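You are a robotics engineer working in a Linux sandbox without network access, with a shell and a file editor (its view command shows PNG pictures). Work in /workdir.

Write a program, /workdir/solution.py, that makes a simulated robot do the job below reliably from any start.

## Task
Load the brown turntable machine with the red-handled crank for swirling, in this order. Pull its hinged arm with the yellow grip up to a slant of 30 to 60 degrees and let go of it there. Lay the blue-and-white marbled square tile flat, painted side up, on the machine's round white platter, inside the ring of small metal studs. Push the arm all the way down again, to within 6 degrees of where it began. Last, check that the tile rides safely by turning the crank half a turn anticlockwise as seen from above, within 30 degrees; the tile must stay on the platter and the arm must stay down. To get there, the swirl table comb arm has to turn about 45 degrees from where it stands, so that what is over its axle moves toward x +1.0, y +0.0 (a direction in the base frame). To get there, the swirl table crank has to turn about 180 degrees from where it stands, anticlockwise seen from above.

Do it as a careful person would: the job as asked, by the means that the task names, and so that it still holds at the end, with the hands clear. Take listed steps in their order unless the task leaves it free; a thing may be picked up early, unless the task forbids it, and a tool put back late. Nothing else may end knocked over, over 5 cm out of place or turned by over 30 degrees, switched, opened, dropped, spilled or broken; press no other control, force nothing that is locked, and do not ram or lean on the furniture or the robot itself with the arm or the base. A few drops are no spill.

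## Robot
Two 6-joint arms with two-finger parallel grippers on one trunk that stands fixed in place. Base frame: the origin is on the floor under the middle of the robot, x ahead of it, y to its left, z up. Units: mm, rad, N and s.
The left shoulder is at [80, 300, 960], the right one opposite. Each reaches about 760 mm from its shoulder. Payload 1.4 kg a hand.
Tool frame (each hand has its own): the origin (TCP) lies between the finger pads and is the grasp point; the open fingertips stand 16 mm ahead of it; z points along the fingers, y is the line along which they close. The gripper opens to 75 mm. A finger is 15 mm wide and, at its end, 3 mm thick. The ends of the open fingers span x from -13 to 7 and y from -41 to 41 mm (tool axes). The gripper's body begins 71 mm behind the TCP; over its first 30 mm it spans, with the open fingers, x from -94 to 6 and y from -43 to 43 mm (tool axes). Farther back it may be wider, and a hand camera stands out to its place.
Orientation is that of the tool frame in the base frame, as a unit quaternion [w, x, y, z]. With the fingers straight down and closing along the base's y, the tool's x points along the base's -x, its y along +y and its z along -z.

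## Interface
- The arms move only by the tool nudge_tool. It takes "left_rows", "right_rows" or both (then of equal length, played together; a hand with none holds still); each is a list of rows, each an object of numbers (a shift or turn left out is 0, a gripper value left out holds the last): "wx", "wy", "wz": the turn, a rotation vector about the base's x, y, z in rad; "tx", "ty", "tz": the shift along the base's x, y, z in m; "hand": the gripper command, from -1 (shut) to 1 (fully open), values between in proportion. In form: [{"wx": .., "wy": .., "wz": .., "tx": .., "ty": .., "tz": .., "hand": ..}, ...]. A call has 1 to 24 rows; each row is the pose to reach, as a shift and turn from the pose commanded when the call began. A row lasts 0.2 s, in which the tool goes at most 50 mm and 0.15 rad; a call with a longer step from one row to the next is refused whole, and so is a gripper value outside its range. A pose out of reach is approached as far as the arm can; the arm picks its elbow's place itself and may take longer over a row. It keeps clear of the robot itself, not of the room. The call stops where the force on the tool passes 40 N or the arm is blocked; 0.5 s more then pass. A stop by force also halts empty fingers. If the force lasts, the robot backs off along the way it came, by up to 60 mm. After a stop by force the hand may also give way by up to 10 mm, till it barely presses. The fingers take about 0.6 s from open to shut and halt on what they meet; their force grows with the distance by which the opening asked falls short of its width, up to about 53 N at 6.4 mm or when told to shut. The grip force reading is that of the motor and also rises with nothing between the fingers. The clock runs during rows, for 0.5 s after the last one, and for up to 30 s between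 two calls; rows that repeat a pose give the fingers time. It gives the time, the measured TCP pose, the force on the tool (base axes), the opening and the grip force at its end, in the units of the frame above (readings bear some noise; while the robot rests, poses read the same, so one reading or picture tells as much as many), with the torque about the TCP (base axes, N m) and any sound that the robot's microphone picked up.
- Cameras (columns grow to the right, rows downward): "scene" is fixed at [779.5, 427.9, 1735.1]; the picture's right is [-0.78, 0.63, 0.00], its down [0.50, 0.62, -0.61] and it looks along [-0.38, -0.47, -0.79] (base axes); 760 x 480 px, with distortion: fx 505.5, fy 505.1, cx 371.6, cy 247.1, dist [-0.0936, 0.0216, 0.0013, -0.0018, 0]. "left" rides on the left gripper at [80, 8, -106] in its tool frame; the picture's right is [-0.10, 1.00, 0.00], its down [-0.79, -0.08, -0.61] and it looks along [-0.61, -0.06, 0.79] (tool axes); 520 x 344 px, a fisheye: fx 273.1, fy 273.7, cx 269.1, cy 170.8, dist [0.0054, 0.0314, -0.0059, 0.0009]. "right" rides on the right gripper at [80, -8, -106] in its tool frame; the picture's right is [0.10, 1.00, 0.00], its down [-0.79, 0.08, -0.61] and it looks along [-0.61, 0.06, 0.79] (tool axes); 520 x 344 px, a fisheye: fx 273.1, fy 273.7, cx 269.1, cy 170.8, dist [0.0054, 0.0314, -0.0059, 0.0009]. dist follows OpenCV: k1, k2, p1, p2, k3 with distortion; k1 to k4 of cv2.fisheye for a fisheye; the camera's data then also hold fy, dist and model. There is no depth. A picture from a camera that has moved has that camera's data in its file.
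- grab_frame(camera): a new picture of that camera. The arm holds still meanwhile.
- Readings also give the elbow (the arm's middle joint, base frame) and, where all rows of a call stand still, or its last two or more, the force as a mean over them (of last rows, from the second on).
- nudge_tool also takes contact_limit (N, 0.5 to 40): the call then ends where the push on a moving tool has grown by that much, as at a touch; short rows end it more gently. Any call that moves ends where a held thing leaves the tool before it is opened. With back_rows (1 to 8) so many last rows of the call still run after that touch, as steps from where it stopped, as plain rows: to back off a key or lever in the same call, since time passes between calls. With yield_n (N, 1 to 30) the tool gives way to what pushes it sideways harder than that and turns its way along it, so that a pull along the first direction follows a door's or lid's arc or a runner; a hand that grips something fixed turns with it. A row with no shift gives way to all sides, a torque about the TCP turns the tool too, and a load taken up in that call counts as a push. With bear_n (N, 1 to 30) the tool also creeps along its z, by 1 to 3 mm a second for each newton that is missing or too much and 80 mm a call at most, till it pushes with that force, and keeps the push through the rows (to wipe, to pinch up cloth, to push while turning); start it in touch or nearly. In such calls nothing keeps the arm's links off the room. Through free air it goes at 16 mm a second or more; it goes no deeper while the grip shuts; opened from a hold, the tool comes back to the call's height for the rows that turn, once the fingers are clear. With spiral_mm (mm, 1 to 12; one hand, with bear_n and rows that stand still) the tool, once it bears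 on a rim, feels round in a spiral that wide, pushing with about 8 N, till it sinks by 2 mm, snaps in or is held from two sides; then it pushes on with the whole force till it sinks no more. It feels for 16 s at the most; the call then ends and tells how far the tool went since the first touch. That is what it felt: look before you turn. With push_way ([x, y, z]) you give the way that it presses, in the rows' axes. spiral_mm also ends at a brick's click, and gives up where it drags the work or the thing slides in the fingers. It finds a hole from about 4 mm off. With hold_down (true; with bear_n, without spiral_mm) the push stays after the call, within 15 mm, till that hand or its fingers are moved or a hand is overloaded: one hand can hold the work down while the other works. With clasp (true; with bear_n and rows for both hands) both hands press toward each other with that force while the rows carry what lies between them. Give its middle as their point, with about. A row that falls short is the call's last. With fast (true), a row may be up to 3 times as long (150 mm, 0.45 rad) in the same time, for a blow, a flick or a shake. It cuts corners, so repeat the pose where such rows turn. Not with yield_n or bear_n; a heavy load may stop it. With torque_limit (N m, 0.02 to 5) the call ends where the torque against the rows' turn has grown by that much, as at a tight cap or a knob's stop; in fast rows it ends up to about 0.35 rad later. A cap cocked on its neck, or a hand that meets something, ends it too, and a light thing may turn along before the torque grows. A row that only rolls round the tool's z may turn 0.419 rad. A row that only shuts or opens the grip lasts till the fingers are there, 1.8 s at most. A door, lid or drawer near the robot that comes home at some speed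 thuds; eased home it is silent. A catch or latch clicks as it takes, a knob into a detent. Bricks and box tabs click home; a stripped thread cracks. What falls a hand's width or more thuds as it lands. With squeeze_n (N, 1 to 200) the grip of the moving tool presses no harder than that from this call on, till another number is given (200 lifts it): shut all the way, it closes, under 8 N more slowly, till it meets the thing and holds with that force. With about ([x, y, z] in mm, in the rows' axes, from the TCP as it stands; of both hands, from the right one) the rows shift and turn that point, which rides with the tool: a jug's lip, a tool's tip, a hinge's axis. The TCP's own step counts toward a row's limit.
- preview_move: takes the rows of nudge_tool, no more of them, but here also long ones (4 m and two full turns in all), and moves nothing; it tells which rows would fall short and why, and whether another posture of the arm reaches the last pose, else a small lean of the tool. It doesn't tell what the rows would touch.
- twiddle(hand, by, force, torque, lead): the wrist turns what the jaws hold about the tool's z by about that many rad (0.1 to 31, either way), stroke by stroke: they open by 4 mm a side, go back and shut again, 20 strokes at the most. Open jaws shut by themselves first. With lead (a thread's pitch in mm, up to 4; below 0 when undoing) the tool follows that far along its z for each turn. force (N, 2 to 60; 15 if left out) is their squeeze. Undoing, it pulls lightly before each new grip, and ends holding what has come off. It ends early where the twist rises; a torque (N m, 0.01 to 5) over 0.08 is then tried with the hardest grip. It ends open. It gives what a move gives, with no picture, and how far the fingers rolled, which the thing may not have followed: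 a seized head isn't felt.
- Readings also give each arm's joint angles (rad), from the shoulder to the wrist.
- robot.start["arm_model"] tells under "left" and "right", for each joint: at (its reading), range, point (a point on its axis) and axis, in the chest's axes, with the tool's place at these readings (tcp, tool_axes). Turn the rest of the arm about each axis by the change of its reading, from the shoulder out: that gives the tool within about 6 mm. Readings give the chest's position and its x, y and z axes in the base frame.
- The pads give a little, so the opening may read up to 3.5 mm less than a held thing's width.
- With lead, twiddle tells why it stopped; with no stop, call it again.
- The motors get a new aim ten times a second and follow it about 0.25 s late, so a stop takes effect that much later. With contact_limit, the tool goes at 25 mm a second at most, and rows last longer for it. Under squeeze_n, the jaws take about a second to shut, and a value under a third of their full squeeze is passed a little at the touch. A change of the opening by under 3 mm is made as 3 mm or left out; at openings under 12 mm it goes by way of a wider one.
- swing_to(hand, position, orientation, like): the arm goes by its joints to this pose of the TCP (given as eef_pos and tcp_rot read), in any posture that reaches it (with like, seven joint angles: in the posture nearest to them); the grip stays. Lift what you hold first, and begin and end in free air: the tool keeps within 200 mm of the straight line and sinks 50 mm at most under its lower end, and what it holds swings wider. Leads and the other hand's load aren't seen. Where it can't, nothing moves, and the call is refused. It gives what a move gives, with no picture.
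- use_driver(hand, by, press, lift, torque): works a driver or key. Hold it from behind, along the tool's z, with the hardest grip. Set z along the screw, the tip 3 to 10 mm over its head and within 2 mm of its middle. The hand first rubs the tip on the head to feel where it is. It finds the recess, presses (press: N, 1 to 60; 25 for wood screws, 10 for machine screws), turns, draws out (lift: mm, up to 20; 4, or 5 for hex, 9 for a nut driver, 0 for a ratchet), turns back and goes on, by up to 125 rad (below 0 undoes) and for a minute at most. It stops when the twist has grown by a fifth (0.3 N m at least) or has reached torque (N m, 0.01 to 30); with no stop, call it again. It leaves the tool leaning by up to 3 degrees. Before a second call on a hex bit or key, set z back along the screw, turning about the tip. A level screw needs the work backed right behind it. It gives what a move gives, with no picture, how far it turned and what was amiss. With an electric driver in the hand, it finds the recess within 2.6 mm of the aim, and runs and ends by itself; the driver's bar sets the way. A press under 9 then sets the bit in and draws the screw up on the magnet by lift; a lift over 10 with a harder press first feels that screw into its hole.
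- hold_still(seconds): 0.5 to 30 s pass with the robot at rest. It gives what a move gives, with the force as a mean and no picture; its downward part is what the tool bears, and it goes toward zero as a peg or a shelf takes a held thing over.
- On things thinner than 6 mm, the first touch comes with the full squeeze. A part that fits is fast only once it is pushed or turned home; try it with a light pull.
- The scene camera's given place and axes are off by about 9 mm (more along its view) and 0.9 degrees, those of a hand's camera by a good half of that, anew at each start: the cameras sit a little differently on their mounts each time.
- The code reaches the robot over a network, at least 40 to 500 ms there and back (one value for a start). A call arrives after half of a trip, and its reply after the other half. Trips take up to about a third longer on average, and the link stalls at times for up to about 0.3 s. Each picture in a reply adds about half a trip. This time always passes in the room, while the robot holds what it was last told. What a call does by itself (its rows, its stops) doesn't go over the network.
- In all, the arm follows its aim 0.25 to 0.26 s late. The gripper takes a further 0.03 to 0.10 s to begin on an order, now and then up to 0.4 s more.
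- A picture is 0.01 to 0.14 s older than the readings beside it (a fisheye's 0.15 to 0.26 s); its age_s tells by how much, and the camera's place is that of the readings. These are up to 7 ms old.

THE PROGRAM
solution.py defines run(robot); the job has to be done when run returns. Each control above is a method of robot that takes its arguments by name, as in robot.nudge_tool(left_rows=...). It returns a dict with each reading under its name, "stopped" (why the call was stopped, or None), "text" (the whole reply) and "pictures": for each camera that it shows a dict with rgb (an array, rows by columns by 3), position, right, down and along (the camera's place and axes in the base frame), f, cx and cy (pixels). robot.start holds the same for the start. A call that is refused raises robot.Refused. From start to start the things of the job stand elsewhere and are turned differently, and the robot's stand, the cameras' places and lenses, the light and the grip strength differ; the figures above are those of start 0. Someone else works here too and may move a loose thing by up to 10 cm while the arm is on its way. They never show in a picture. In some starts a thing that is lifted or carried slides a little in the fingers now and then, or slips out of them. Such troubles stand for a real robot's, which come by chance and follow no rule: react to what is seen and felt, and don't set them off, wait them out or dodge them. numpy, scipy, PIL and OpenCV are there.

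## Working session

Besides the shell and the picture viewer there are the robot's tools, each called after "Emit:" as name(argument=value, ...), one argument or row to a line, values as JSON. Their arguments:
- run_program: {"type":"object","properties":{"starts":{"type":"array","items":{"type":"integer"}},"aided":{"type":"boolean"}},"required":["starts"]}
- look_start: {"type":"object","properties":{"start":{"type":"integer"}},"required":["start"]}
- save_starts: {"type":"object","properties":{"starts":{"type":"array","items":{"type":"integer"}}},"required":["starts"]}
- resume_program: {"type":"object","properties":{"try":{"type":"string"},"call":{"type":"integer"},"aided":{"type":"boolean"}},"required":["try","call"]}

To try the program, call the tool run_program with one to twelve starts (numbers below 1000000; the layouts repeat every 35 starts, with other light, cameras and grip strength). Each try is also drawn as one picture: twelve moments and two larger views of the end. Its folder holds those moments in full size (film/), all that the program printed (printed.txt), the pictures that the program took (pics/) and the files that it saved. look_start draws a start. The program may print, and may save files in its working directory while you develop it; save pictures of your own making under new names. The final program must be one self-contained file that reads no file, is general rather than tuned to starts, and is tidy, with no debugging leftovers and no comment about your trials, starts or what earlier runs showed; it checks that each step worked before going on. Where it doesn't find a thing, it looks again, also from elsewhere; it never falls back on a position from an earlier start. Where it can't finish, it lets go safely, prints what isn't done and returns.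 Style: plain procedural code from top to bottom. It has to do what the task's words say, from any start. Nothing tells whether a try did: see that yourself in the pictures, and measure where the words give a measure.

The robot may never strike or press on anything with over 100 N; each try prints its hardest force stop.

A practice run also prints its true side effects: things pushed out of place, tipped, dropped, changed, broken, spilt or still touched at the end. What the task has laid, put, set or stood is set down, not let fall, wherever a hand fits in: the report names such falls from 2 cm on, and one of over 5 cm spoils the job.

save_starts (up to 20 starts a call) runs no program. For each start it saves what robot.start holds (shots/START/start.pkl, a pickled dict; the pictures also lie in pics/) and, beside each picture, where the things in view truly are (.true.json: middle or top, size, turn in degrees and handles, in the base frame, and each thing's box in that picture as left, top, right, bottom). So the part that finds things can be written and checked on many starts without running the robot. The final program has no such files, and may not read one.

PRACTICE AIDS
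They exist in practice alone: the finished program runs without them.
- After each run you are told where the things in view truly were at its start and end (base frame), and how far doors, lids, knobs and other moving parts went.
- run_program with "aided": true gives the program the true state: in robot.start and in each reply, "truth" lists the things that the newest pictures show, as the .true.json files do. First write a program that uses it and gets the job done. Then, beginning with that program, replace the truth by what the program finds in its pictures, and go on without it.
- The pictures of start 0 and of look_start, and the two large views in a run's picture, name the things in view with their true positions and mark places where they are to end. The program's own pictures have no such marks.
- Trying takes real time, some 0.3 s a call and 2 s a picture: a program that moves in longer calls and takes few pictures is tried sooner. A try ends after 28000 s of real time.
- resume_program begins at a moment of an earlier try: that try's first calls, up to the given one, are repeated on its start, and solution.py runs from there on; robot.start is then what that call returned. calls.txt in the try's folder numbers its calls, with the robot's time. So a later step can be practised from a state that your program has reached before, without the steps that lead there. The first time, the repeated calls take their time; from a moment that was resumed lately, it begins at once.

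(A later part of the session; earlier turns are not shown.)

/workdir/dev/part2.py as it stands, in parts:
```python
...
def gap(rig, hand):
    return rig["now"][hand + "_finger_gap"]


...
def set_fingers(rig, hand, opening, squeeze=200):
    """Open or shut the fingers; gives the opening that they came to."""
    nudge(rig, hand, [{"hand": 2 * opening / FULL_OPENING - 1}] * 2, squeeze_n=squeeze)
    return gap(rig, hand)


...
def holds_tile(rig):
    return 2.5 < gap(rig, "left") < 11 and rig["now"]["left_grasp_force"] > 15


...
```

```bash
cd /workdir; cat dev/part2.py; cat dev/wrap.py; cat dev/build.sh
```

```text
# ---------------------------------------------------------------- moving

def reading(rig, hand):
    w, x, y, z = rig["now"][hand + "_tcp_rot"]
    return frame(Rotation.from_quat([x, y, z, w]).as_matrix(), rig["now"][hand + "_eef_pos"])


def gap(rig, hand):
    return rig["now"][hand + "_finger_gap"]


def corrected(rig, hand, read):
    """A pose reading as the tool's true pose in the machine's frame."""
    pose, error = np.linalg.inv(rig["machine"]) @ read, rig[hand]["error"]
    return frame(error[:3, :3] @ pose[:3, :3], pose[:3, 3] + error[:3, 3])


def as_read(rig, hand, pose):
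    """The inverse of `corrected`."""
    error = rig[hand]["error"]
    return rig["machine"] @ frame(error[:3, :3].T @ pose[:3, :3], pose[:3, 3] - error[:3, 3])


def where(rig, hand):
    return corrected(rig, hand, reading(rig, hand))


def heading_to(rig, hand, position):
    return bearing(position - carry(np.linalg.inv(rig["machine"]), SHOULDER[hand]))


def between(first, last, share):
    spin = Rotation.from_matrix(last[:3, :3] @ first[:3, :3].T).as_rotvec()
    return frame(Rotation.from_rotvec(spin * share).as_matrix() @ first[:3, :3],
                 first[:3, 3] + (last[:3, 3] - first[:3, 3]) * share)


def subdivided(first, poses, step):
    path = [first]
    for last in poses:
        first = path[-1]
        angle = Rotation.from_matrix(last[:3, :3] @ first[:3, :3].T).magnitude()
        count = int(np.ceil(max(distance(first, last) / step, angle / 0.11, 1)))
        path += [between(first, last, (i + 1) / count) for i in range(count)]
    return path[1:]


def as_rows(rig, hand, path):
    """Poses in the machine's frame as shifts and turns from the hand's last command."""
    command, rows = rig[hand]["command"], []
    for pose in path:
        read = as_read(rig, hand, pose)
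        spin = Rotation.from_matrix(read[:3, :3] @ command[:3, :3].T).as_rotvec()
        values = np.concatenate([(read[:3, 3] - command[:3, 3]) / 1000, spin])
        rows.append(dict(zip(("tx", "ty", "tz", "wx", "wy", "wz"), values.tolist())))
    return rows


def in_reach(rig, hand, poses):
    reply = rig["robot"].preview_move(**{hand + "_rows": as_rows(rig, hand, poses)})
    return "every row is in reach" in reply["text"]


def nudge(rig, hand, rows, **options):
    reply = rig["now"] = rig["robot"].nudge_tool(**{hand + "_rows": rows}, **options)
    if reply["stopped"] or "out of reach" in reply["text"]:
        rig[hand]["command"] = reading(rig, hand)
    return reply["stopped"]


def move(rig, hand, poses, step=32.0, within=np.inf, lead=12.0):
    """Go through poses in straight lines; gives the reason if the robot stopped on the way.

    The soft arm trails its command. To come `within` so many mm of the last pose, the command
    is put beyond it, but by `lead` mm at most, so that the arm never winds up like a spring.
    """
    own, goal, beyond, pushes = rig[hand], poses[-1], np.zeros(3), 3
    while poses:
        path = subdivided(corrected(rig, hand, own["command"]), poses, step)
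        rows, poses = as_rows(rig, hand, path[:24]), path[24:]
        own["command"] = as_read(rig, hand, path[len(rows) - 1])
        stopped = nudge(rig, hand, rows)
        if stopped:
            return stopped
        if not poses and pushes and distance(where(rig, hand), goal) > within:
            beyond += goal[:3, 3] - where(rig, hand)[:3, 3]
            beyond *= min(1, lead / np.linalg.norm(beyond))
            poses, pushes = [shifted(goal, beyond)], pushes - 1
    return None


def travel(rig, hand, poses, step=32.0, within=np.inf, lead=12.0):
    """Move through free air; part of what the hand then lies off its command is taken as sag."""
    stopped = move(rig, hand, poses, step, within, lead)
    if stopped:
        raise Trouble(f"the {hand} hand was stopped on its way ({stopped})")
    if distance(where(rig, hand), poses[-1]) > 40:
        raise Trouble(f"the {hand} hand cannot reach where it has to go")
    rig[hand]["command"] = between(rig[hand]["command"], reading(rig, hand), 0.3)


def set_fingers(rig, hand, opening, squeeze=200):
    """Open or shut the fingers; gives the opening that they came to."""
    nudge(rig, hand, [{"hand": 2 * opening / FULL_OPENING - 1}] * 2, squeeze_n=squeeze)
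    return gap(rig, hand)


def let_go(rig, hand):
    """Stop pushing, open the fingers and draw them back along themselves."""
    move(rig, hand, [where(rig, hand)])
    set_fingers(rig, hand, FULL_OPENING)
    pose = where(rig, hand)
    move(rig, hand, [shifted(pose, -70 * pose[:3, 2])], step=20)


# ---------------------------------------------------------------- looking

def take_view(rig, hand):
    """A picture from a hand at rest; those with open fingers also calibrate the camera's mount."""
    rig["now"] = rig["robot"].hold_still(seconds=0.5)
    picture = rig["robot"].grab_frame(camera=hand)["pictures"][hand]
    view, own = make_view(picture), rig[hand]
    if gap(rig, hand) > FULL_OPENING - 2 and len(own["shots"]) < 6:
        own["shots"].append(picture["rgb"].max(2))
        light = np.minimum(np.max(own["shots"], axis=0) / 130, 1)
        tool, _, share = fit_outline(view, light, finger_outline, np.linalg.inv(own["given mount"]),
                                     own["given mount"][:3, 3], [0.005] * 3 + [4] * 3, (20, 14, 8, 5, 3, 3))
        if share > 0.5:
            own["mount"] = np.linalg.inv(tool)
    view["read"] = camera_pose(picture) @ np.linalg.inv(own["given mount"])
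    view["eye"] = corrected(rig, hand, view["read"]) @ own["mount"]
    view["clear"] = clear_of_fingers(view, own["mount"], gap(rig, hand))
    return view


def look(rig, hand):
    """Take a view and, where it shows enough of the machine, correct the hand's pose by it."""
    view, own = take_view(rig, hand), rig[hand]
    expected, tool = np.linalg.inv(view["eye"]), corrected(rig, hand, view["read"])[:3, 3]
    steps = np.arange(-14, 15, 2)
    turns = turn("xyz", [(a, b, c) for a in steps for b in steps for c in steps[4:-4]])
    searched = best_machine_pose(view, np.array([frame(t, np.zeros(3)) for t in turns]) @ expected)
    fits = [(expected, [0.015] * 3 + [4] * 3, (14, 10, 6, 4, 3), 35),
            (searched, [0.08] * 3 + [30] * 3, (24, 18, 14, 10, 6, 4, 3), 75)]
    best = 0
    for guess, spread, reaches, enough in fits if own["located"] else fits[1:]:
        pose, agree, share = fit_outline(view, view["brown"], machine_outline, guess, tool, spread, reaches)
        if agree >= max(enough, best + 5) and share > 0.4:
            view["eye"], best = np.linalg.inv(pose), agree
    view["fitted"] = best > 0
    if view["fitted"]:
        true = view["eye"] @ np.linalg.inv(own["mount"])
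        read = np.linalg.inv(rig["machine"]) @ view["read"]
        own["error"] = frame(true[:3, :3] @ read[:3, :3].T, true[:3, 3] - read[:3, 3])
        own["located"] = True
    return view


def survey(rig, hand, find):
    """Look from one lookout after another, then with the scene camera, till `find` has a result."""
    for x, y, z, heading, pitch in LOOKOUTS:
        if hand == "right":
            y, heading = -y - 25, -heading
        travel(rig, hand, [aim((x, y, z), heading, pitch)])
        view = look(rig, hand)
        result = find(view) if view["fitted"] else None
        if result is not None:
            return result
    view = make_view(rig["robot"].grab_frame(camera="scene")["pictures"]["scene"])
    return find(view) if rig[hand]["located"] and find_machine(view) is not None else None


def close_in(rig, hand, colour, place, angle):
    """Correct the hand's position by where it sees the grip that it is about to take."""
    seen = find_grip(take_view(rig, hand), colour, place, [angle])
    if seen is not None:
        rig[hand]["error"][:3, 3] -= seen[1]


def locate_machine(rig):
    """Find the machine with the scene camera, else with a raised hand's camera."""
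    machine = find_machine(make_view(rig["robot"].start["pictures"]["scene"]))
    for camera in ("scene", "left", "scene", "right", "scene"):
        if machine is not None:
            break
        if camera != "scene":
            x, y, _ = where(rig, camera)[:3, 3]
            above = (x, y, SHOULDER[camera][2] + 130)
            travel(rig, camera, [aim(above, 0, 70), aim(above, -np.sign(y) * 30, 60)], step=20)
        machine = find_machine(make_view(rig["robot"].grab_frame(camera=camera)["pictures"][camera]))
    if machine is None:
        raise Trouble("the swirl table is not in sight")
    rig["machine"] = machine


def raise_hand(rig, hand):
    """Bring a hand from where it starts, in front of the bench, up to where it can go over it."""
    x, y, z = where(rig, hand)[:3, 3]
    x = min(x - 10, BENCH_EDGE - 50)
    travel(rig, hand, [aim((x, y, np.clip(z, 90, 115)), 0, 82)])
    take_view(rig, hand)
    travel(rig, hand, [aim((x, np.clip(y, -200, 170), 125), 0, 70)])
    take_view(rig, hand)


# ---------------------------------------------------------------- the comb arm

def comb_angle(rig):
    seen = survey(rig, "left", lambda view: find_grip(view, "yellow", comb_grip, np.arange(-4, 96, 0.5)))
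    if seen is None:
        raise Trouble("the comb arm's yellow grip is not in sight")
    return seen[0]


def swing_comb(rig, start, goal):
    """Take the yellow grip lightly, so that it pivots between the pads, swing the arm and let go."""
    heading = 0.4 * heading_to(rig, "left", comb_grip(0))

    def hold(angle, back=0.0):
        axis = turn("y", angle) @ UP
        ahead = aim(np.zeros(3), heading, np.interp(angle, [0, 45], [27, 7]))[:3, 2]
        closing = unit(np.cross(axis, ahead))
        return frame(np.column_stack([np.cross(closing, ahead), closing, ahead]),
                     comb_grip(angle) + 3 * axis - back * ahead)

    travel(rig, "left", [hold(start, 55)])
    close_in(rig, "left", "yellow", comb_grip, start)
    stopped = move(rig, "left", [hold(start)], step=15, within=3.5)
    if not stopped and 12 < set_fingers(rig, "left", 0, squeeze=15) < 32:
        move(rig, "left", [hold(angle) for angle in np.linspace(start, goal, 21)[1:]], within=6, lead=22)
    let_go(rig, "left")


def set_comb(rig, goal, lowest, highest):
    """Swing the arm toward `goal` till it is seen to stand between the two angles."""
    angle = comb_angle(rig)
    for _ in range(4):
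        if lowest <= angle <= highest:
            return
        swing_comb(rig, angle, goal)
        angle = comb_angle(rig)
    if not lowest <= angle <= highest:
        raise Trouble(f"the comb arm stays at {angle:.0f} degrees")


# ---------------------------------------------------------------- the tile

def off_middle(tile):
    return np.hypot(*tile[:2, 3])


def on_platter(tile):
    return off_middle(tile) < PLATTER_RADIUS + 14


def inside_studs(tile):
    corners = carry(tile, [(x * TILE_SIDE / 2, y * TILE_SIDE / 2, 0) for x in (-1, 1) for y in (-1, 1)])
    return np.hypot(corners[:, 0], corners[:, 1]).max() < STUD_RING - 8


def overhang(tile):
    return BENCH_EDGE - carry(tile, (-TILE_SIDE / 2, 0, 0))[0]


def holds_tile(rig):
    return 2.5 < gap(rig, "left") < 11 and rig["now"]["left_grasp_force"] > 15


def search_tile(rig, platter_first):
    """Look for the tile from over the platter and from over the bench, then from farther off."""
    found = None
    for platter in (platter_first, not platter_first):
        travel(rig, "left", [aim(*PLATTER_VIEW) if platter else aim(*BENCH_VIEW)])
        view = look(rig, "left")
        tile = find_tile(view) if view["fitted"] else None
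        if tile is not None and on_platter(tile) == platter:
            return tile
        found = tile if found is None else found
    found = survey(rig, "left", find_tile) if found is None else found
    if found is None:
        raise Trouble("the tile is not in sight")
    return found


def push_tile(rig, tile, axis, goal):
    """With the fingertips at its edge, slide the tile along x or y till its middle is at `goal`."""
    length = abs(goal - tile[axis, 3])
    way, slant = np.sign(goal - tile[axis, 3]) * np.eye(3)[axis], abs(tile[:2, 0])
    edge = carry(tile, -TILE_SIDE / 2 * way - TILE_THICK / 2 * UP)
    spots = tile[:3, 3] + np.outer(np.linspace(-TILE_SIDE / 2 * slant.sum() - 23,
                                               length - TILE_SIDE / 2 / slant.max() - 5.5, 6), way)
    spots[:, 1] = np.minimum(spots[:, 1], GAP_MIDDLE - 2)
    spots[:, 2] = [max(ground(*(spot + reach * way)[:2]) + 4 for reach in (-12, 0, 12)) for spot in spots]
    spots[:, 2] = np.maximum(spots[:, 2], edge[2] - 4)

    def tips(spot, pitch):
        return aim(spot - (7.5, 0, 0), 0, pitch, point=(6, 0, TIP))

    farthest = spots[spots[:, 0].argmax()]
    pitches = [pitch for pitch in (76, 68, 60, 52)
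               if in_reach(rig, "left", [tips(farthest + (20, 0, z), pitch) for z in (50, 0)])]
    pitch = max(pitches, default=50)
    set_fingers(rig, "left", 28 if axis == 0 else 0)
    move(rig, "left", [tips(spots[0] + 55 * UP, pitch), tips(spots[0] + 14 * UP, pitch)], step=20, within=4)
    if distance(where(rig, "left"), tips(spots[0] + 14 * UP, pitch)) < 12:
        move(rig, "left", [tips(spots[0], pitch)], step=4, within=2, lead=6)
        move(rig, "left", [tips(spot, pitch) for spot in spots[1:]], step=6, within=3)
    pose = shifted(where(rig, "left"), 2 * UP - 12 * way)
    travel(rig, "left", [pose, shifted(pose, 65 * UP)], step=10)
    set_fingers(rig, "left", FULL_OPENING)


def under_edge(edge, heading, depth):
    """Tool pose with the open lower finger's pad at a tile's edge, its tip `depth` mm beyond it."""
    return aim(edge, heading, HOLD_PITCH, 90, point=(-7, -FULL_OPENING / 2, TIP - depth))


def lift_tile(rig, tile):
    """Hook the lower finger under the overhanging edge, tip the tile up and shut the fingers."""
    y = tile[1, 3]
    travel(rig, "left", [aim((BENCH_EDGE + 5, y - 30, 90), 0, 55), aim((BENCH_EDGE - 10, y - 20, 80), 0, 45, 90),
                         aim((BENCH_EDGE - 30, y, 30), 0, 45, 90)])
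    tile = find_tile(look(rig, "left"))
    if tile is None or overhang(tile) < 19:
        return False
    depth = np.clip((overhang(tile) - 5) / np.cos(np.radians(HOLD_PITCH)), 20, 34)
    heading = bearing(tile[:3, 0])
    ahead = turn("z", heading)[:, 0]
    near, far = carry(tile, [(-TILE_SIDE / 2, 0, -TILE_THICK / 2), (TILE_SIDE / 2, 0, -TILE_THICK / 2)])
    below = under_edge(near - 9 * UP, heading, depth)
    travel(rig, "left", [shifted(below, 40 * UP - 38 * ahead), shifted(below, -38 * ahead)], step=20)
    arc = [far + TILE_SIDE * (np.sin(a) * UP - np.cos(a) * ahead) for a in np.radians(np.linspace(0, 29, 10))]
    if not move(rig, "left", [below], step=8, within=2.5, lead=6):
        move(rig, "left", [under_edge(edge, heading, depth) for edge in arc if edge[2] > near[2] - 6], step=6)
        set_fingers(rig, "left", 0)
    return holds_tile(rig)


def carry_tile(rig):
    """Carry the tile, low over the studs, to the platter's middle; tells whether it got there."""
    heading = 0.5 * heading_to(rig, "left", np.zeros(3))
    held = where(rig, "left")
    x, y, z = carry(held, HELD_EDGE)
    end = aim(turn("z", heading) @ (43, 0, CARRY_HEIGHT), heading, HOLD_PITCH, 90, HELD_EDGE)
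    move(rig, "left", [shifted(held, (CARRY_HEIGHT - z) * UP)], step=15, within=5)
    if holds_tile(rig):
        beside = aim((x + 10, min(y, 110), CARRY_HEIGHT), heading, HOLD_PITCH, 90, HELD_EDGE)
        move(rig, "left", [beside, end], step=20, within=5)
    return holds_tile(rig) and distance(where(rig, "left"), end) < 25


def set_tile_down(rig):
    """Rest the held tile's far edge, lower its near edge on the opened finger and draw that out."""
    held = where(rig, "left")
    edge, heading = carry(held, HELD_EDGE), bearing(held[:3, 2])
    ahead, drop = turn("z", heading)[:, 0], (ground(*edge[:2]) - edge[2]) * UP
    move(rig, "left", [shifted(held, drop)], step=4, within=4, lead=6)
    if not holds_tile(rig):
        return
    set_fingers(rig, "left", FULL_OPENING)
    near = edge + drop - (TILE_SIDE - 2) * ahead + (HOLD_DEPTH * np.sin(np.radians(HOLD_PITCH)) + 4) * UP
    rest = under_edge(near, heading, HOLD_DEPTH)
    move(rig, "left", [rest, shifted(rest, 3 * UP - 35 * ahead)], step=4)


def load_tile(rig):
    """Look at the tile, take the step that its place calls for, and look again till it lies right."""
    tile = search_tile(rig, False)
    for _ in range(12):
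        x, y, _ = tile[:3, 3]
        laid = on_platter(tile)
        if off_middle(tile) < 22:
            return
        if laid:
            push_tile(rig, tile, int(abs(y) > abs(x)), 0)
        elif overhang(tile) > 23:
            laid = lift_tile(rig, tile) and carry_tile(rig)
            if holds_tile(rig):
                set_tile_down(rig)
            pose = where(rig, "left")
            travel(rig, "left", [shifted(pose, (-15, 0, max(95 - pose[2, 3], 10)))], step=15)
            set_fingers(rig, "left", FULL_OPENING)
        elif y < GAP_MIDDLE - 15:
            push_tile(rig, tile, 1, GAP_MIDDLE)
        else:
            push_tile(rig, tile, 0, BENCH_EDGE + 20)
        tile = search_tile(rig, laid)
    if not inside_studs(tile):
        raise Trouble("the tile does not lie inside the ring of studs")


# ---------------------------------------------------------------- the crank

def crank_angle(rig):
    seen = survey(rig, "right", lambda view: find_grip(view, "red", crank_grip, np.arange(-60, 300)))
    if seen is None:
        raise Trouble("the crank's red handle is not in sight")
    return seen[0]


def turn_crank(rig, start, goal):
    """One stroke, in which the hand turns with the handle so that it stays fast between the pads."""
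    heading = heading_to(rig, "right", CRANK_AXLE) - (start + goal) / 2

    def hold(angle, back=0.0):
        return aim(crank_grip(angle) + 5 * UP, heading + angle, 50, point=(-7, 0, back))

    travel(rig, "right", [shifted(hold(start, 55), 15 * UP)])
    close_in(rig, "right", "red", crank_grip, start)
    stopped = move(rig, "right", [hold(start)], step=15, within=3.5)
    if not stopped and 12 < set_fingers(rig, "right", 0, squeeze=30) < 32:
        move(rig, "right", [hold(angle) for angle in np.linspace(start, goal, 13)[1:]], within=6, lead=22)
    let_go(rig, "right")


def half_turn(rig):
    """Turn the crank half a turn anticlockwise, in strokes that the wrist can follow."""
    angle = crank_angle(rig)
    goal = angle + 180
    for _ in range(8):
        if goal - angle < 12:
            break
        turn_crank(rig, angle, angle + (goal - angle) / np.ceil((goal - angle) / 70))
        angle = crank_angle(rig)
    if abs(goal - angle) > 25:
        raise Trouble(f"the crank stays {abs(goal - angle):.0f} degrees from the half turn")


# ---------------------------------------------------------------- the job

def set_up(robot):
    rig = {"robot": robot, "now": robot.start, "machine": np.eye(4)}
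    for hand in ("left", "right"):
        picture = robot.start["pictures"][hand]
        mount = np.linalg.inv(reading(rig, hand)) @ camera_pose(picture)
        rig[hand] = {"command": reading(rig, hand), "error": np.eye(4), "located": False,
                     "given mount": mount, "mount": mount, "shots": [picture["rgb"].max(2)]}
    return rig


def stand_back(rig):
    """Put down whatever is held and take the hands that were at work away from the machine."""
    if holds_tile(rig):
        set_tile_down(rig)
    for hand in ("left", "right"):
        if rig[hand]["located"]:
            let_go(rig, hand)


def run(robot):
    rig = set_up(robot)
    to_do = ["raising the arm", "laying the tile", "lowering the arm", "turning the crank", "the last check"]
    try:
        locate_machine(rig)
        raise_hand(rig, "left")
        set_comb(rig, 45, 36, 55)
        to_do.pop(0)

        load_tile(rig)
        to_do.pop(0)

        set_comb(rig, -2, -4, 2.5)
        to_do.pop(0)

        raise_hand(rig, "right")
        half_turn(rig)
        to_do.pop(0)

        if not inside_studs(search_tile(rig, True)):
            raise Trouble("the tile has not stayed inside the ring of studs")
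        if comb_angle(rig) > 5:
            raise Trouble("the comb arm has not stayed down")
        print("Done: the tile is on the platter, the arm is down and the crank has made half a turn.")
    except (Trouble, robot.Refused) as trouble:
        print(f"Stopped, as {trouble}. Not done: {', '.join(to_do)}.")
        stand_back(rig)


# ---- development wrapper
np.set_printoptions(precision=1, suppress=True, linewidth=200)
_LOG = []
def note(rig, *a):
    _LOG.append("   # " + " ".join(str(x) for x in a).replace("\n", " "))
class _Spy:
    def __init__(s, r):
        s.r = r; s.start = r.start; s.Refused = r.Refused; s.n = 0; s.rig = None; s.rec = []
    def __getattr__(s, name):
        def call(**k):
            import inspect
            out = getattr(s.r, name)(**k); s.n += 1
            who = "/".join(f.function for f in inspect.stack(0)[1:7] if f.function not in ("nudge", "move", "run", "_run", "<lambda>", "<module>"))[:24]
            if name == "nudge_tool":
                h = "left" if "left_rows" in k else "right"; rows = k[h + "_rows"]; l = rows[-1]
                s.rig["now"] = out
                p = where(s.rig, h); far = [a for a in out if "reach" in a]
                _LOG.append("%3d %5.1f %s %-24s n%2d lead%s -> %s F%s gap %.1f %.0fN %s %s" % (s.n, out["clock"], h[0], who, len(rows), s.rig[h]["command"][:3, 3] - out[h + "_eef_pos"], p[:3, 3], np.array(out[h + "_force"]), out[h + "_finger_gap"], out[h + "_grasp_force"], out["stopped"] or "", out[far[0]] if far else ""))
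            elif name == "grab_frame":
                t = {x["name"]: x for x in out.get("truth") or []}
                if t and "swirl table platter top" in t: s.P = np.array(t["swirl table platter top"]["top"])
                tl = t.get("ceramic tile")
                _LOG.append("%3d pic %s %s" % (s.n, k["camera"], "" if not t else "TRUE tile %s comb %s crank %s" % (tl and (np.array(tl["centre"]) - s.P, tl["yaw"], tl["tilt"]), t.get("swirl table comb arm", {}).get("now"), t.get("swirl table crank", {}).get("now"))))
            return out
        return call
_run, _set_up, _look, _find_tile, _find_grip, _move, _locate = run, set_up, look, find_tile, find_grip, move, locate_machine
def set_up(robot):
    rig = _set_up(robot); robot.rig = rig; return rig
def locate_machine(rig):
    _locate(rig); note(rig, "machine", rig["machine"][:3, 3])
def look(rig, hand):
    global fit_outline
    f = fit_outline; got = []
    def spy(*a):
        r = f(*a)
        if a[2] is machine_outline: got.append("%d/%.2f" % r[1:])
        return r
    fit_outline = spy
    try: v = _look(rig, hand)
    finally: fit_outline = f
    own = rig[hand]
    note(rig, "look", hand, v["fitted"], *got, "rot", np.degrees(Rotation.from_matrix(own["error"][:3, :3]).as_rotvec()), "pos", own["error"][:3, 3], "mount", own["mount"][:3, 3]); return v
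def find_tile(view):
    t = _find_tile(view); note(None, "tile", None if t is None else (t[:3, 3], Rotation.from_matrix(t[:3, :3]).as_euler("xyz", degrees=True))); return t
def find_grip(view, colour, place, angles):
    g = _find_grip(view, colour, place, angles); note(None, "close_in" if len(angles) == 1 else colour, g); return g
def move(rig, hand, poses, *a, **k):
    import inspect
    who = inspect.stack(0)[1].function
    r = _hook(rig, who, poses)
    if r: return r
    r = _move(rig, hand, poses, *a, **k)
    if rig["robot"].start.get("truth") and who in ("lift_tile", "carry_tile", "set_tile_down"): rig["robot"].grab_frame(camera="left")
    return r
def _hook(rig, who, poses): pass
def run(robot):
    spy = _Spy(robot)
    try:
        _run(spy)
    except Exception as e:
        import traceback
        _LOG.append(traceback.format_exc()); print("EXC", repr(e))
    finally:
        open("log.txt", "w").write("\n".join(_LOG) + "\n")
cd /workdir/dev; cat part1.py part2.py wrap.py > ../solution.py; python3 -c "import ast;ast.parse(open('/workdir/solution.py').read())"
```

```bash
cd /workdir; sed -n '/lift_tile/,$p' runs/013_start20/log.txt | cut -c1-230 | head -60; cat runs/013_start20/printed.txt
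```

```text
 45  63.7 l travel/lift_tile/load_ti n21 lead[-0.9  2.  -1. ] -> [-249.1  219.5   31. ] F[ 0.8 -2.4  2.5] gap 74.6 0N  
 47 pic left TRUE tile (array([-203.,  221.,  -39.]), -179.0, 8) comb 44.0 crank 0.0
   # look left True 56/0.58 57/0.58 rot [-0.4  2.  -0.5] pos [-13.3  14.6   8.6] mount [  80.4    8.6 -115.2]
   # tile (array([-204.1,  221.9,  -39.4]), array([-1.1, -7.7,  0.3]))
 48  66.8 l travel/lift_tile/load_ti n 4 lead[-2.2  2.4 -3. ] -> [-251.2  226.3  -38.4] F[0.5 1.3 5.2] gap 74.6 0N  
 49  68.5 l lift_tile/load_tile      n 5 lead[ 4.4 -1.8  1.8] -> [-219.8  230.6  -43.2] F[-4.3  2.9  2.2] gap 74.6 0N  
 50  69.4 l lift_tile/load_tile      n 1 lead[ 2.6 -0.5  1. ] -> [-213.6  227.5  -40.5] F[-3.8  1.2  0.2] gap 74.6 0N  
 51 pic left TRUE tile (array([-203.,  221.,  -39.]), -179.0, 8) comb 44.0 crank 0.0
 52  72.9 l lift_tile/load_tile      n13 lead[ 3.9 -2.3  8.7] -> [-207.6  231.2   20.8] F[-0.2 -1.1 -2.7] gap 74.6 1N  
 53 pic left TRUE tile (array([-192.,  220.,  -20.]), -179.0, 21) comb 44.0 crank 0.0
 54  74.7 l set_fingers/lift_tile/lo n 2 lead[ 2.1 -1.9  5.2] -> [-205.8  230.8   24.3] F[-0.9 -0.2 -2.3] gap 6.5 60N  
 55  76.4 l carry_tile/load_tile     n 5 lead[ 3.7 -2.  13.4] -> [-209.5  232.8   81.2] F[-0.7 -0.2 -5.2] gap 6.5 60N  
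 56  77.3 l carry_tile/load_tile     n 1 lead[ 3.9 -2.3 10.9] -> [-206.5  231.4   95.2] F[-3.2  1.6 -5.2] gap 9.5 1N  
 57 pic left TRUE tile (array([-175.,  220.,   62.]), -179.0, 43) comb 44.0 crank 0.0
 58  78.6 l travel/load_tile         n 2 lead[ 0.  -0.3  7.5] -> [-221.5  231.7   97.7] F[-0.4  0.6 -1.5] gap 6.5 60N  
 59  80.1 l set_fingers/load_tile    n 2 lead[-1.1 -0.6  2.7] -> [-220.4  232.1  100.3] F[ 0.2 -0.6 -0.8] gap 74.6 0N  
 60  84.0 l travel/search_tile/load_ n16 lead[ 1.4 -0.7 -3.6] -> [-176.4  205.7   73.6] F[-6.7  1.3 -5.4] gap 74.6 0N  
 62 pic left TRUE tile (array([-309.,  233., -922.]), -7.0, 180) comb 44.0 crank 0.0
   # look left True 110/0.85 111/0.85 rot [-1.2  1.5  0.7] pos [-14.7  10.6  12.9] mount [  80.4    8.6 -115.2]
   # tile None
 63  87.4 l travel/search_tile/load_ n 6 lead[ 0.7 -0.9 -5.2] -> [-118.7   50.9  117.2] F[ 2.1 -0.3  1.6] gap 74.6 0N  
 65 pic left TRUE tile (array([-309.,  233., -922.]), -7.0, 180) comb 44.0 crank 0.0
   # look left True 112/0.73 113/0.74 rot [-0.1  1.9  0.2] pos [-13.6  13.8   9.5] mount [  80.4    8.6 -115.2]
   # tile None
 66  90.3 l travel/survey/search_til n 3 lead[-0.4  0.3  2.7] -> [-149.6  119.7  127.3] F[ 6.1 -3.9  4.9] gap 74.6 0N  
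 68 pic left TRUE tile (array([-309.,  233., -922.]), -7.0, 180) comb 44.0 crank 0.0
   # look left True 119/0.72 120/0.72 rot [-0.3  1.8  0.1] pos [-15.3  12.   10.2] mount [  80.4    8.6 -115.2]
   # tile None
 69  93.3 l travel/survey/search_til n 3 lead[ 1.  -0.9 -2.8] -> [-161.    60.9  137.8] F[-2.   2.3 -0.8] gap 74.6 0N  
 71 pic left TRUE tile (array([-309.,  233., -922.]), -7.0, 180) comb 44.0 crank 0.0
   # look left True 122/0.72 122/0.72 rot [0.  1.6 0.1] pos [-13.9  12.7   9. ] mount [  80.4    8.6 -115.2]
   # tile None
 72  96.5 l travel/survey/search_til n 5 lead[-3.7  0.   3.4] -> [-161.3  150.   136.6] F[ 5.2 -3.3  3.9] gap 74.6 0N  
 74 pic left TRUE tile (array([-309.,  233., -922.]), -7.0, 180) comb 44.0 crank 0.0
   # look left True 127/0.75 126/0.75 rot [-0.7  2.   0.2] pos [-15.7  12.3  10.7] mount [  80.4    8.6 -115.2]
   # tile None
 75 pic scene TRUE tile (array([-309.,  233., -922.]), -7.0, 180) comb 44.0 crank 0.0
   # tile None
 76  99.5 l let_go/stand_back        n 1 lead[0.  0.  0.3] -> [-163.1  149.5  137.8] F[ 1.8 -1.2  1.4] gap 74.6 0N  
 77 100.6 l set_fingers/let_go/stand n 2 lead[ 0.  -0.1  0.3] -> [-163.1  149.6  137.8] F[ 2.  -0.5  1.5] gap 74.6 0N  
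 78 102.1 l let_go/stand_back        n 4 lead[-2.9  0.7  7.1] -> [-190.2  170.1  190.3] F[-1.3  0.  -2.7] gap 74.6 0N  
Stopped, as the tile is not in sight. Not done: laying the tile, lowering the arm, turning the crank, the last check.
```

View /workdir/runs/013_start20/film.png

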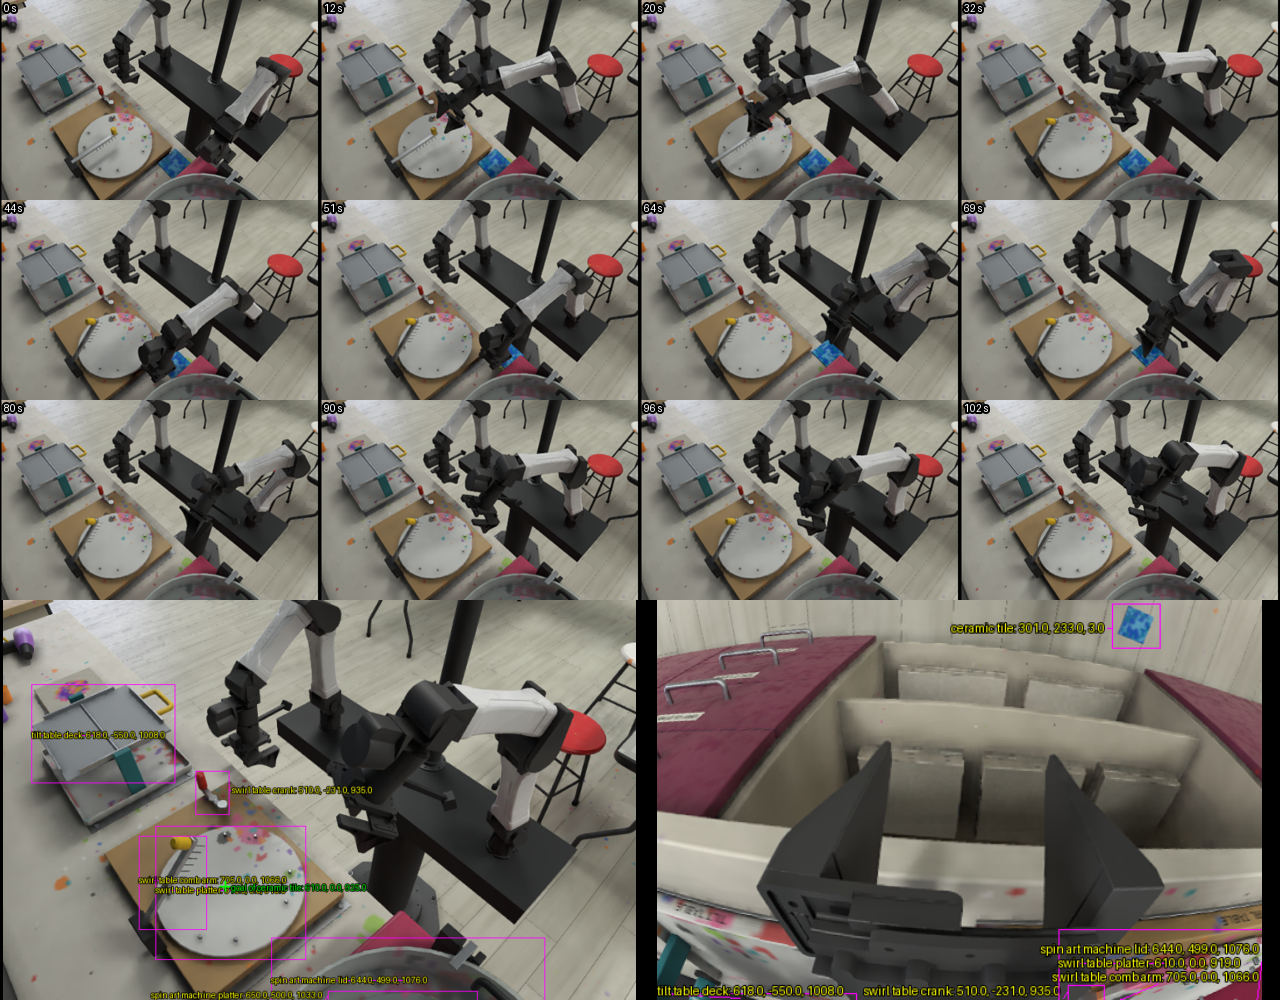

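```bash
cd /workdir; for s in 11 16 20 21; do echo == $s; grep -A12 'set_fingers/lift_tile' runs/013_start$s/log.txt | cut -c1-170; done; ls runs/013_start11/pics runs/013_start21/pics | grep png | tr '\n' ' '; cat dev/mont.py
```

```text
== 11
 54  74.7 l set_fingers/lift_tile/lo n 2 lead[3.  0.7 5.1] -> [-208.4  226.9   23.4] F[ 1.1 -0.1 -0.4] gap 6.5 54N  
 55  76.3 l carry_tile/load_tile     n 5 lead[ 5.8 -0.4 16. ] -> [-214.2  227.3   78.9] F[-1.3  0.1 -5.3] gap 6.5 53N  
 56  77.2 l carry_tile/load_tile     n 1 lead[ 6.1  0.1 12.3] -> [-210.4  226.5   93.9] F[-2.2  0.3 -3.7] gap 6.5 54N  
 57 pic left TRUE tile (array([-179.,  217.,   63.]), 179.0, 43) comb 42.8 crank 0.0
 58  81.4 l carry_tile/load_tile     n16 lead[ 5.4 -2.1 10.3] -> [-31.4  13.6  83.4] F[-7.8  6.4 -5. ] gap 6.5 54N  
 59  82.3 l carry_tile/load_tile     n 1 lead[ 4.7 -1.2  9.3] -> [-25.3  10.7  94.7] F[-7.   4.8 -3.8] gap 6.5 54N  
 60 pic left TRUE tile (array([ 9., -4., 60.]), 170.0, 42) comb 42.8 crank -0.0
 61  85.2 l set_tile_down/load_tile  n10 lead[ 0.6 -0.4 -4.1] -> [-25.9  11.1  69.9] F[-0.2 -0.3  0.5] gap 6.5 54N  
 62  86.3 l set_tile_down/load_tile  n 2 lead[ 0.5 -0.5 -7.7] -> [-25.2  10.8  69.4] F[0.6 1.1 2.5] gap 6.5 54N  
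 63 pic left TRUE tile (array([10., -4., 36.]), 170.0, 41) comb 42.8 crank -0.0
 64  88.1 l set_fingers/set_tile_dow n 2 lead[ 1.2 -0.4 -2.4] -> [-25.9  10.7  64.1] F[-0.6 -1.2  1.6] gap 75.0 0N  
 65  91.5 l set_tile_down/load_tile  n14 lead[-5.1  0.9  1.9] -> [-56.2  16.   44.1] F[ 5.1 -2.5  1.3] gap 74.9 0N  
 66 pic left TRUE tile (array([11., -4.,  3.]), 170.0, 0) comb 42.8 crank -0.0
== 16
 57  75.5 l set_fingers/lift_tile/lo n 2 lead[ 2.5 -0.6  5.7] -> [-203.2  227.7   23.1] F[0.2 0.4 0.8] gap 6.4 56N  
 58  77.2 l carry_tile/load_tile     n 5 lead[ 4.5 -1.2 13.3] -> [-207.8  228.9   81.4] F[-1.2 -0.4 -4.6] gap 6.4 56N  
 59  78.1 l carry_tile/load_tile     n 1 lead[ 4.4 -1.9  9.7] -> [-203.8  228.6   96.4] F[-3.   0.7 -3.5] gap 6.4 56N  
 60 pic left TRUE tile (array([-173.,  219.,   66.]), 179.0, 42) comb 43.2 crank 0.0
 61  82.2 l carry_tile/load_tile     n16 lead[ 5.6 -2.4  6.9] -> [-30.8  15.5  86.9] F[-5.2  3.6 -2.5] gap 6.4 55N  
 62  83.1 l carry_tile/load_tile     n 1 lead[ 5.7 -2.   7.3] -> [-25.2  12.8  93.4] F[-5.8  4.8 -3.7] gap 6.4 56N  
 63 pic left TRUE tile (array([ 6., -4., 58.]), 167.0, 42) comb 43.2 crank -0.0
 64  85.7 l set_tile_down/load_tile  n 9 lead[ 0.5 -0.4 -5.2] -> [-25.7  13.2  70.9] F[-3.6  2.2  0.8] gap 6.4 56N  
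 65  86.8 l set_tile_down/load_tile  n 2 lead[-0.   0.7 -9.7] -> [-24.7  11.7  70.2] F[-0.5 -0.2  1.2] gap 6.4 56N  
 66  87.7 l set_tile_down/load_tile  n 1 lead[ -1.    1.4 -10.2] -> [-24.2  11.8  69.9] F[0.7 0.  2.7] gap 6.4 56N  
 67  88.5 l set_tile_down/load_tile  n 1 lead[ -1.6   1.8 -10. ] -> [-24.2  11.8  69.8] F[ 0.4 -0.9  2.1] gap 6.4 56N  
 68 pic left TRUE tile (array([ 7., -6., 35.]), 166.0, 41) comb 43.2 crank 0.0
 69  90.2 l set_fingers/set_tile_dow n 2 lead[ 1.9 -0.2 -1.3] -> [-27.7  13.8  61.1] F[ 0.1 -0.1  0. ] gap 75.0 0N  
== 20
 54  74.7 l set_fingers/lift_tile/lo n 2 lead[ 2.1 -1.9  5.2] -> [-205.8  230.8   24.3] F[-0.9 -0.2 -2.3] gap 6.5 60N  
 55  76.4 l carry_tile/load_tile     n 5 lead[ 3.7 -2.  13.4] -> [-209.5  232.8   81.2] F[-0.7 -0.2 -5.2] gap 6.5 60N  
 56  77.3 l carry_tile/load_tile     n 1 lead[ 3.9 -2.3 10.9] -> [-206.5  231.4   95.2] F[-3.2  1.6 -5.2] gap 9.5 1N  
 57 pic left TRUE tile (array([-175.,  220.,   62.]), -179.0, 43) comb 44.0 crank 0.0
 58  78.6 l travel/load_tile         n 2 lead[ 0.  -0.3  7.5] -> [-221.5  231.7   97.7] F[-0.4  0.6 -1.5] gap 6.5 60N  
 59  80.1 l set_fingers/load_tile    n 2 lead[-1.1 -0.6  2.7] -> [-220.4  232.1  100.3] F[ 0.2 -0.6 -0.8] gap 74.6 0N  
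 60  84.0 l travel/search_tile/load_ n16 lead[ 1.4 -0.7 -3.6] -> [-176.4  205.7   73.6] F[-6.7  1.3 -5.4] gap 74.6 0N  
 62 pic left TRUE tile (array([-309.,  233., -922.]), -7.0, 180) comb 44.0 crank 0.0
   # look left True 110/0.85 111/0.85 rot [-1.2  1.5  0.7] pos [-14.7  10.6  12.9] mount [  80.4    8.6 -115.2]
   # tile None
 63  87.4 l travel/search_tile/load_ n 6 lead[ 0.7 -0.9 -5.2] -> [-118.7   50.9  117.2] F[ 2.1 -0.3  1.6] gap 74.6 0N  
 65 pic left TRUE tile (array([-309.,  233., -922.]), -7.0, 180) comb 44.0 crank 0.0
   # look left True 112/0.73 113/0.74 rot [-0.1  1.9  0.2] pos [-13.6  13.8   9.5] mount [  80.4    8.6 -115.2]
== 21
 53  73.0 l set_fingers/lift_tile/lo n 2 lead[ 2.  -2.5  3.9] -> [-203.1  230.6   22.5] F[ 0.5 -0.4 -0.4] gap 6.5 56N  
 54  74.6 l carry_tile/load_tile     n 5 lead[ 3.4 -1.8  9.9] -> [-206.5  232.3   84.9] F[-0.1  0.1 -5. ] gap 6.5 56N  
 55  75.5 l carry_tile/load_tile     n 1 lead[ 3.6 -1.8  7.7] -> [-203.3  230.6   97. ] F[-3.2  1.4 -5.4] gap 6.5 56N  
 56 pic left TRUE tile (array([-173.,  219.,   67.]), 180.0, 42) comb 44.0 crank 0.0
 57  79.5 l carry_tile/load_tile     n16 lead[ 5.7 -2.9  7.6] -> [-30.2  17.2  86.1] F[-6.6  5.2 -3.2] gap 6.5 56N  
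 58  80.4 l carry_tile/load_tile     n 1 lead[ 5.4 -2.6  7. ] -> [-24.2  14.2  94.3] F[-5.2  4.9 -3.9] gap 6.5 56N  
 59 pic left TRUE tile (array([ 1., -7., 62.]), 163.0, 41) comb 44.0 crank 0.0
 60  83.2 l set_tile_down/load_tile  n10 lead[ 2.6 -0.4 -2.5] -> [-26.8  14.5  68. ] F[-0.2 -1.   2.1] gap 6.5 56N  
 61 pic left TRUE tile (array([-1., -6., 36.]), 163.0, 42) comb 44.0 crank 0.0
 62  84.9 l set_fingers/set_tile_dow n 2 lead[ 2.3  0.  -2.6] -> [-26.5  14.1  68.1] F[-0.1 -0.2  1.4] gap 74.5 1N  
 63  88.6 l set_tile_down/load_tile  n15 lead[-4.8  2.1 -2.1] -> [-54.2  22.1  48.1] F[ 4.3 -2.7  0.8] gap 74.4 0N  
 64 pic left TRUE tile (array([-6., -4.,  3.]), 163.0, 0) comb 44.0 crank 0.0
 65  90.2 l travel/load_tile         n 4 lead[-0.2 -0.7  8.6] -> [-69.   22.8  86.4] F[ 2.6 -0.2 -2.8] gap 74.5 0N  
000_left.png 000_right.png 000_scene.png 003_left.png 007_left.png 010_left.png 014_left.png 029_left.png 033_left.png 053_left.png 057_left.png 062_left.png 064_left.png 069_left.png 073_left.png 076_left.png 081_left.png 087_left.png 090_left.png 094_left.png 110_left.png 113_right.png 117_right.png 120_right.png 124_right.png 135_right.png 139_right.png 150_right.png 154_right.png 165_right.png 168_right.png 180_right.png 183_left.png 186_left.png 000_left.png 000_right.png 000_scene.png 003_left.png 007_left.png 010_left.png 014_left.png 029_left.png 033_left.png 052_left.png 056_left.png 061_left.png 063_left.png 068_left.png 072_left.png 074_left.png 078_left.png 085_left.png 088_left.png 092_left.png 108_left.png 111_right.png 115_right.png 118_right.png 121_right.png 133_right.png 137_right.png 148_right.png 152_right.png 163_right.png 166_left.png 170_left.png import sys,cv2,numpy as np,glob
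# mont.py out cols scale files...
out,cols,sc=sys.argv[1],int(sys.argv[2]),float(sys.argv[3]); fs=sys.argv[4:]
ims=[]
for f in fs:
    im=cv2.imread(f); im=cv2.resize(im,None,fx=sc,fy=sc,interpolation=cv2.INTER_CUBIC if sc>1 else cv2.INTER_AREA)
    cv2.putText(im,f.split('/')[-1] if 'runs' not in f else f.split('/')[1]+' '+f.split('/')[-1],(4,14),0,.45,(0,255,255),1); ims.append(im)
h=max(i.shape[0] for i in ims); w=max(i.shape[1] for i in ims)
W=np.zeros((h*((len(ims)+cols-1)//cols),w*cols,3),np.uint8)
for k,i in enumerate(ims): W[k//cols*h:k//cols*h+i.shape[0],k%cols*w:k%cols*w+i.shape[1]]=i
cv2.imwrite(out,W)
```

```bash
cd /workdir; python3 dev/mont.py /tmp/m.png 3 1 runs/013_start20/pics/062_left.png runs/013_start11/pics/062_left.png runs/013_start11/pics/069_left.png runs/013_start21/pics/061_left.png runs/013_start21/pics/068_left.png runs/013_start21/pics/072_left.png; ls runs/013_start16/pics | grep png | tr '\n' ' '; sed -n 55,75p runs/013_start20/calls.txt | cut -c1-200
```

```text
000_left.png 000_right.png 000_scene.png 003_left.png 007_left.png 010_left.png 014_left.png 031_left.png 035_left.png 056_left.png 060_left.png 065_left.png 067_left.png 072_left.png 076_left.png 082_left.png 086_left.png 092_left.png 095_left.png 099_left.png 115_left.png 118_right.png 122_right.png 125_right.png 128_right.png 140_right.png 144_right.png 155_right.png 159_right.png 173_right.png 177_left.png 180_left.png 55 76.4 s nudge_tool
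56 77.3 s nudge_tool
57 77.5 s grab_frame
58 78.6 s nudge_tool
59 80.1 s nudge_tool
60 84.0 s nudge_tool
61 85.2 s hold_still
62 85.4 s grab_frame
63 87.4 s nudge_tool
64 88.6 s hold_still
65 88.8 s grab_frame
66 90.3 s nudge_tool
67 91.5 s hold_still
68 91.6 s grab_frame
69 93.3 s nudge_tool
70 94.4 s hold_still
71 94.6 s grab_frame
72 96.5 s nudge_tool
73 97.7 s hold_still
74 97.8 s grab_frame
75 98.2 s grab_frame
```

View /tmp/m.png

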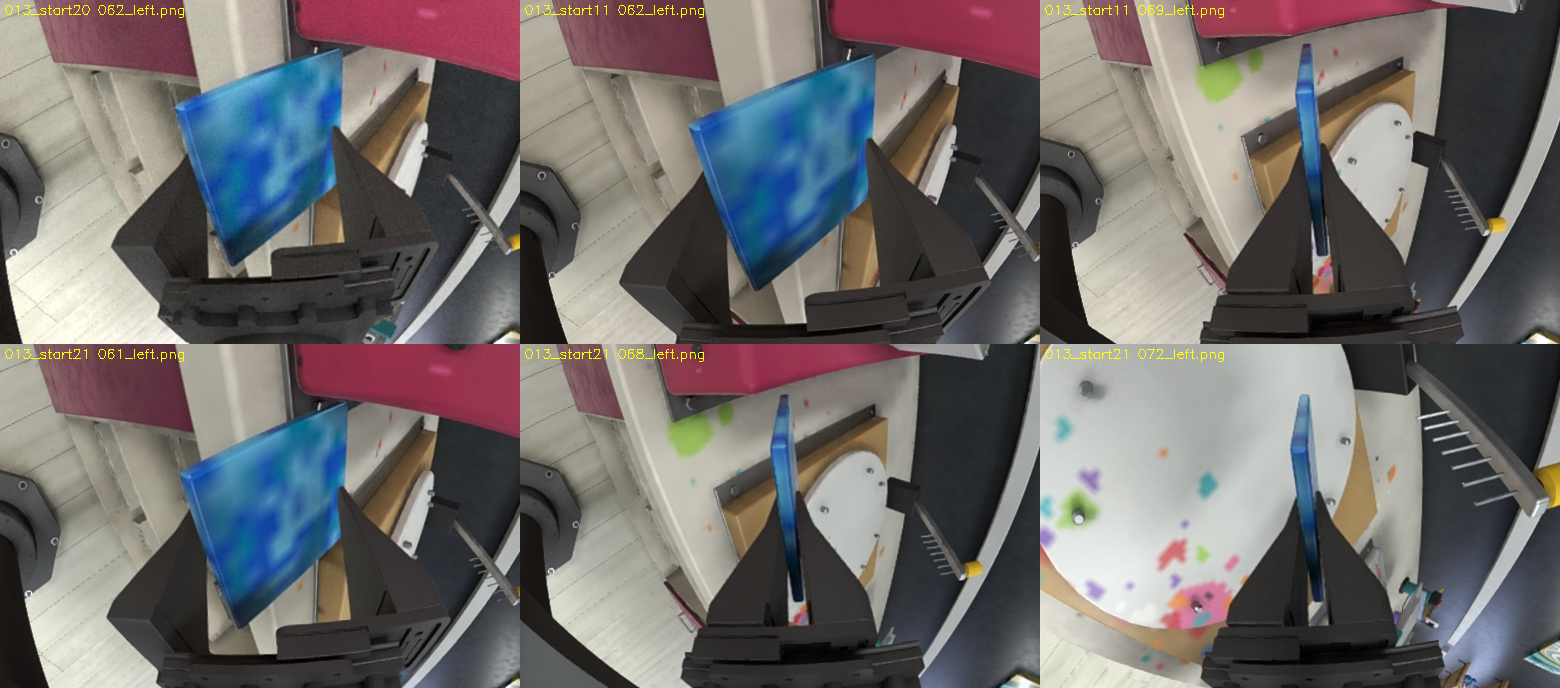

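```bash
cd /workdir/dev; python3 - <<'E'
s=open('part2.py').read()
s=s.replace('''def holds_tile(rig):
    return 2.5 < gap(rig, "left") < 11 and rig["now"]["left_grasp_force"] > 15
''','''def holds_tile(rig):
    """Whether the tile is between the left fingers; a grip that has gone slack is first shut again."""
    for _ in range(3):
        if 2.5 < gap(rig, "left") < 25 and rig["now"]["left_grasp_force"] < 20:
            set_fingers(rig, "left", 0)
    return 2.5 < gap(rig, "left") < 11
''')
open('part2.py','w').write(s)
E
bash build.sh
```

```text
(no output)
```

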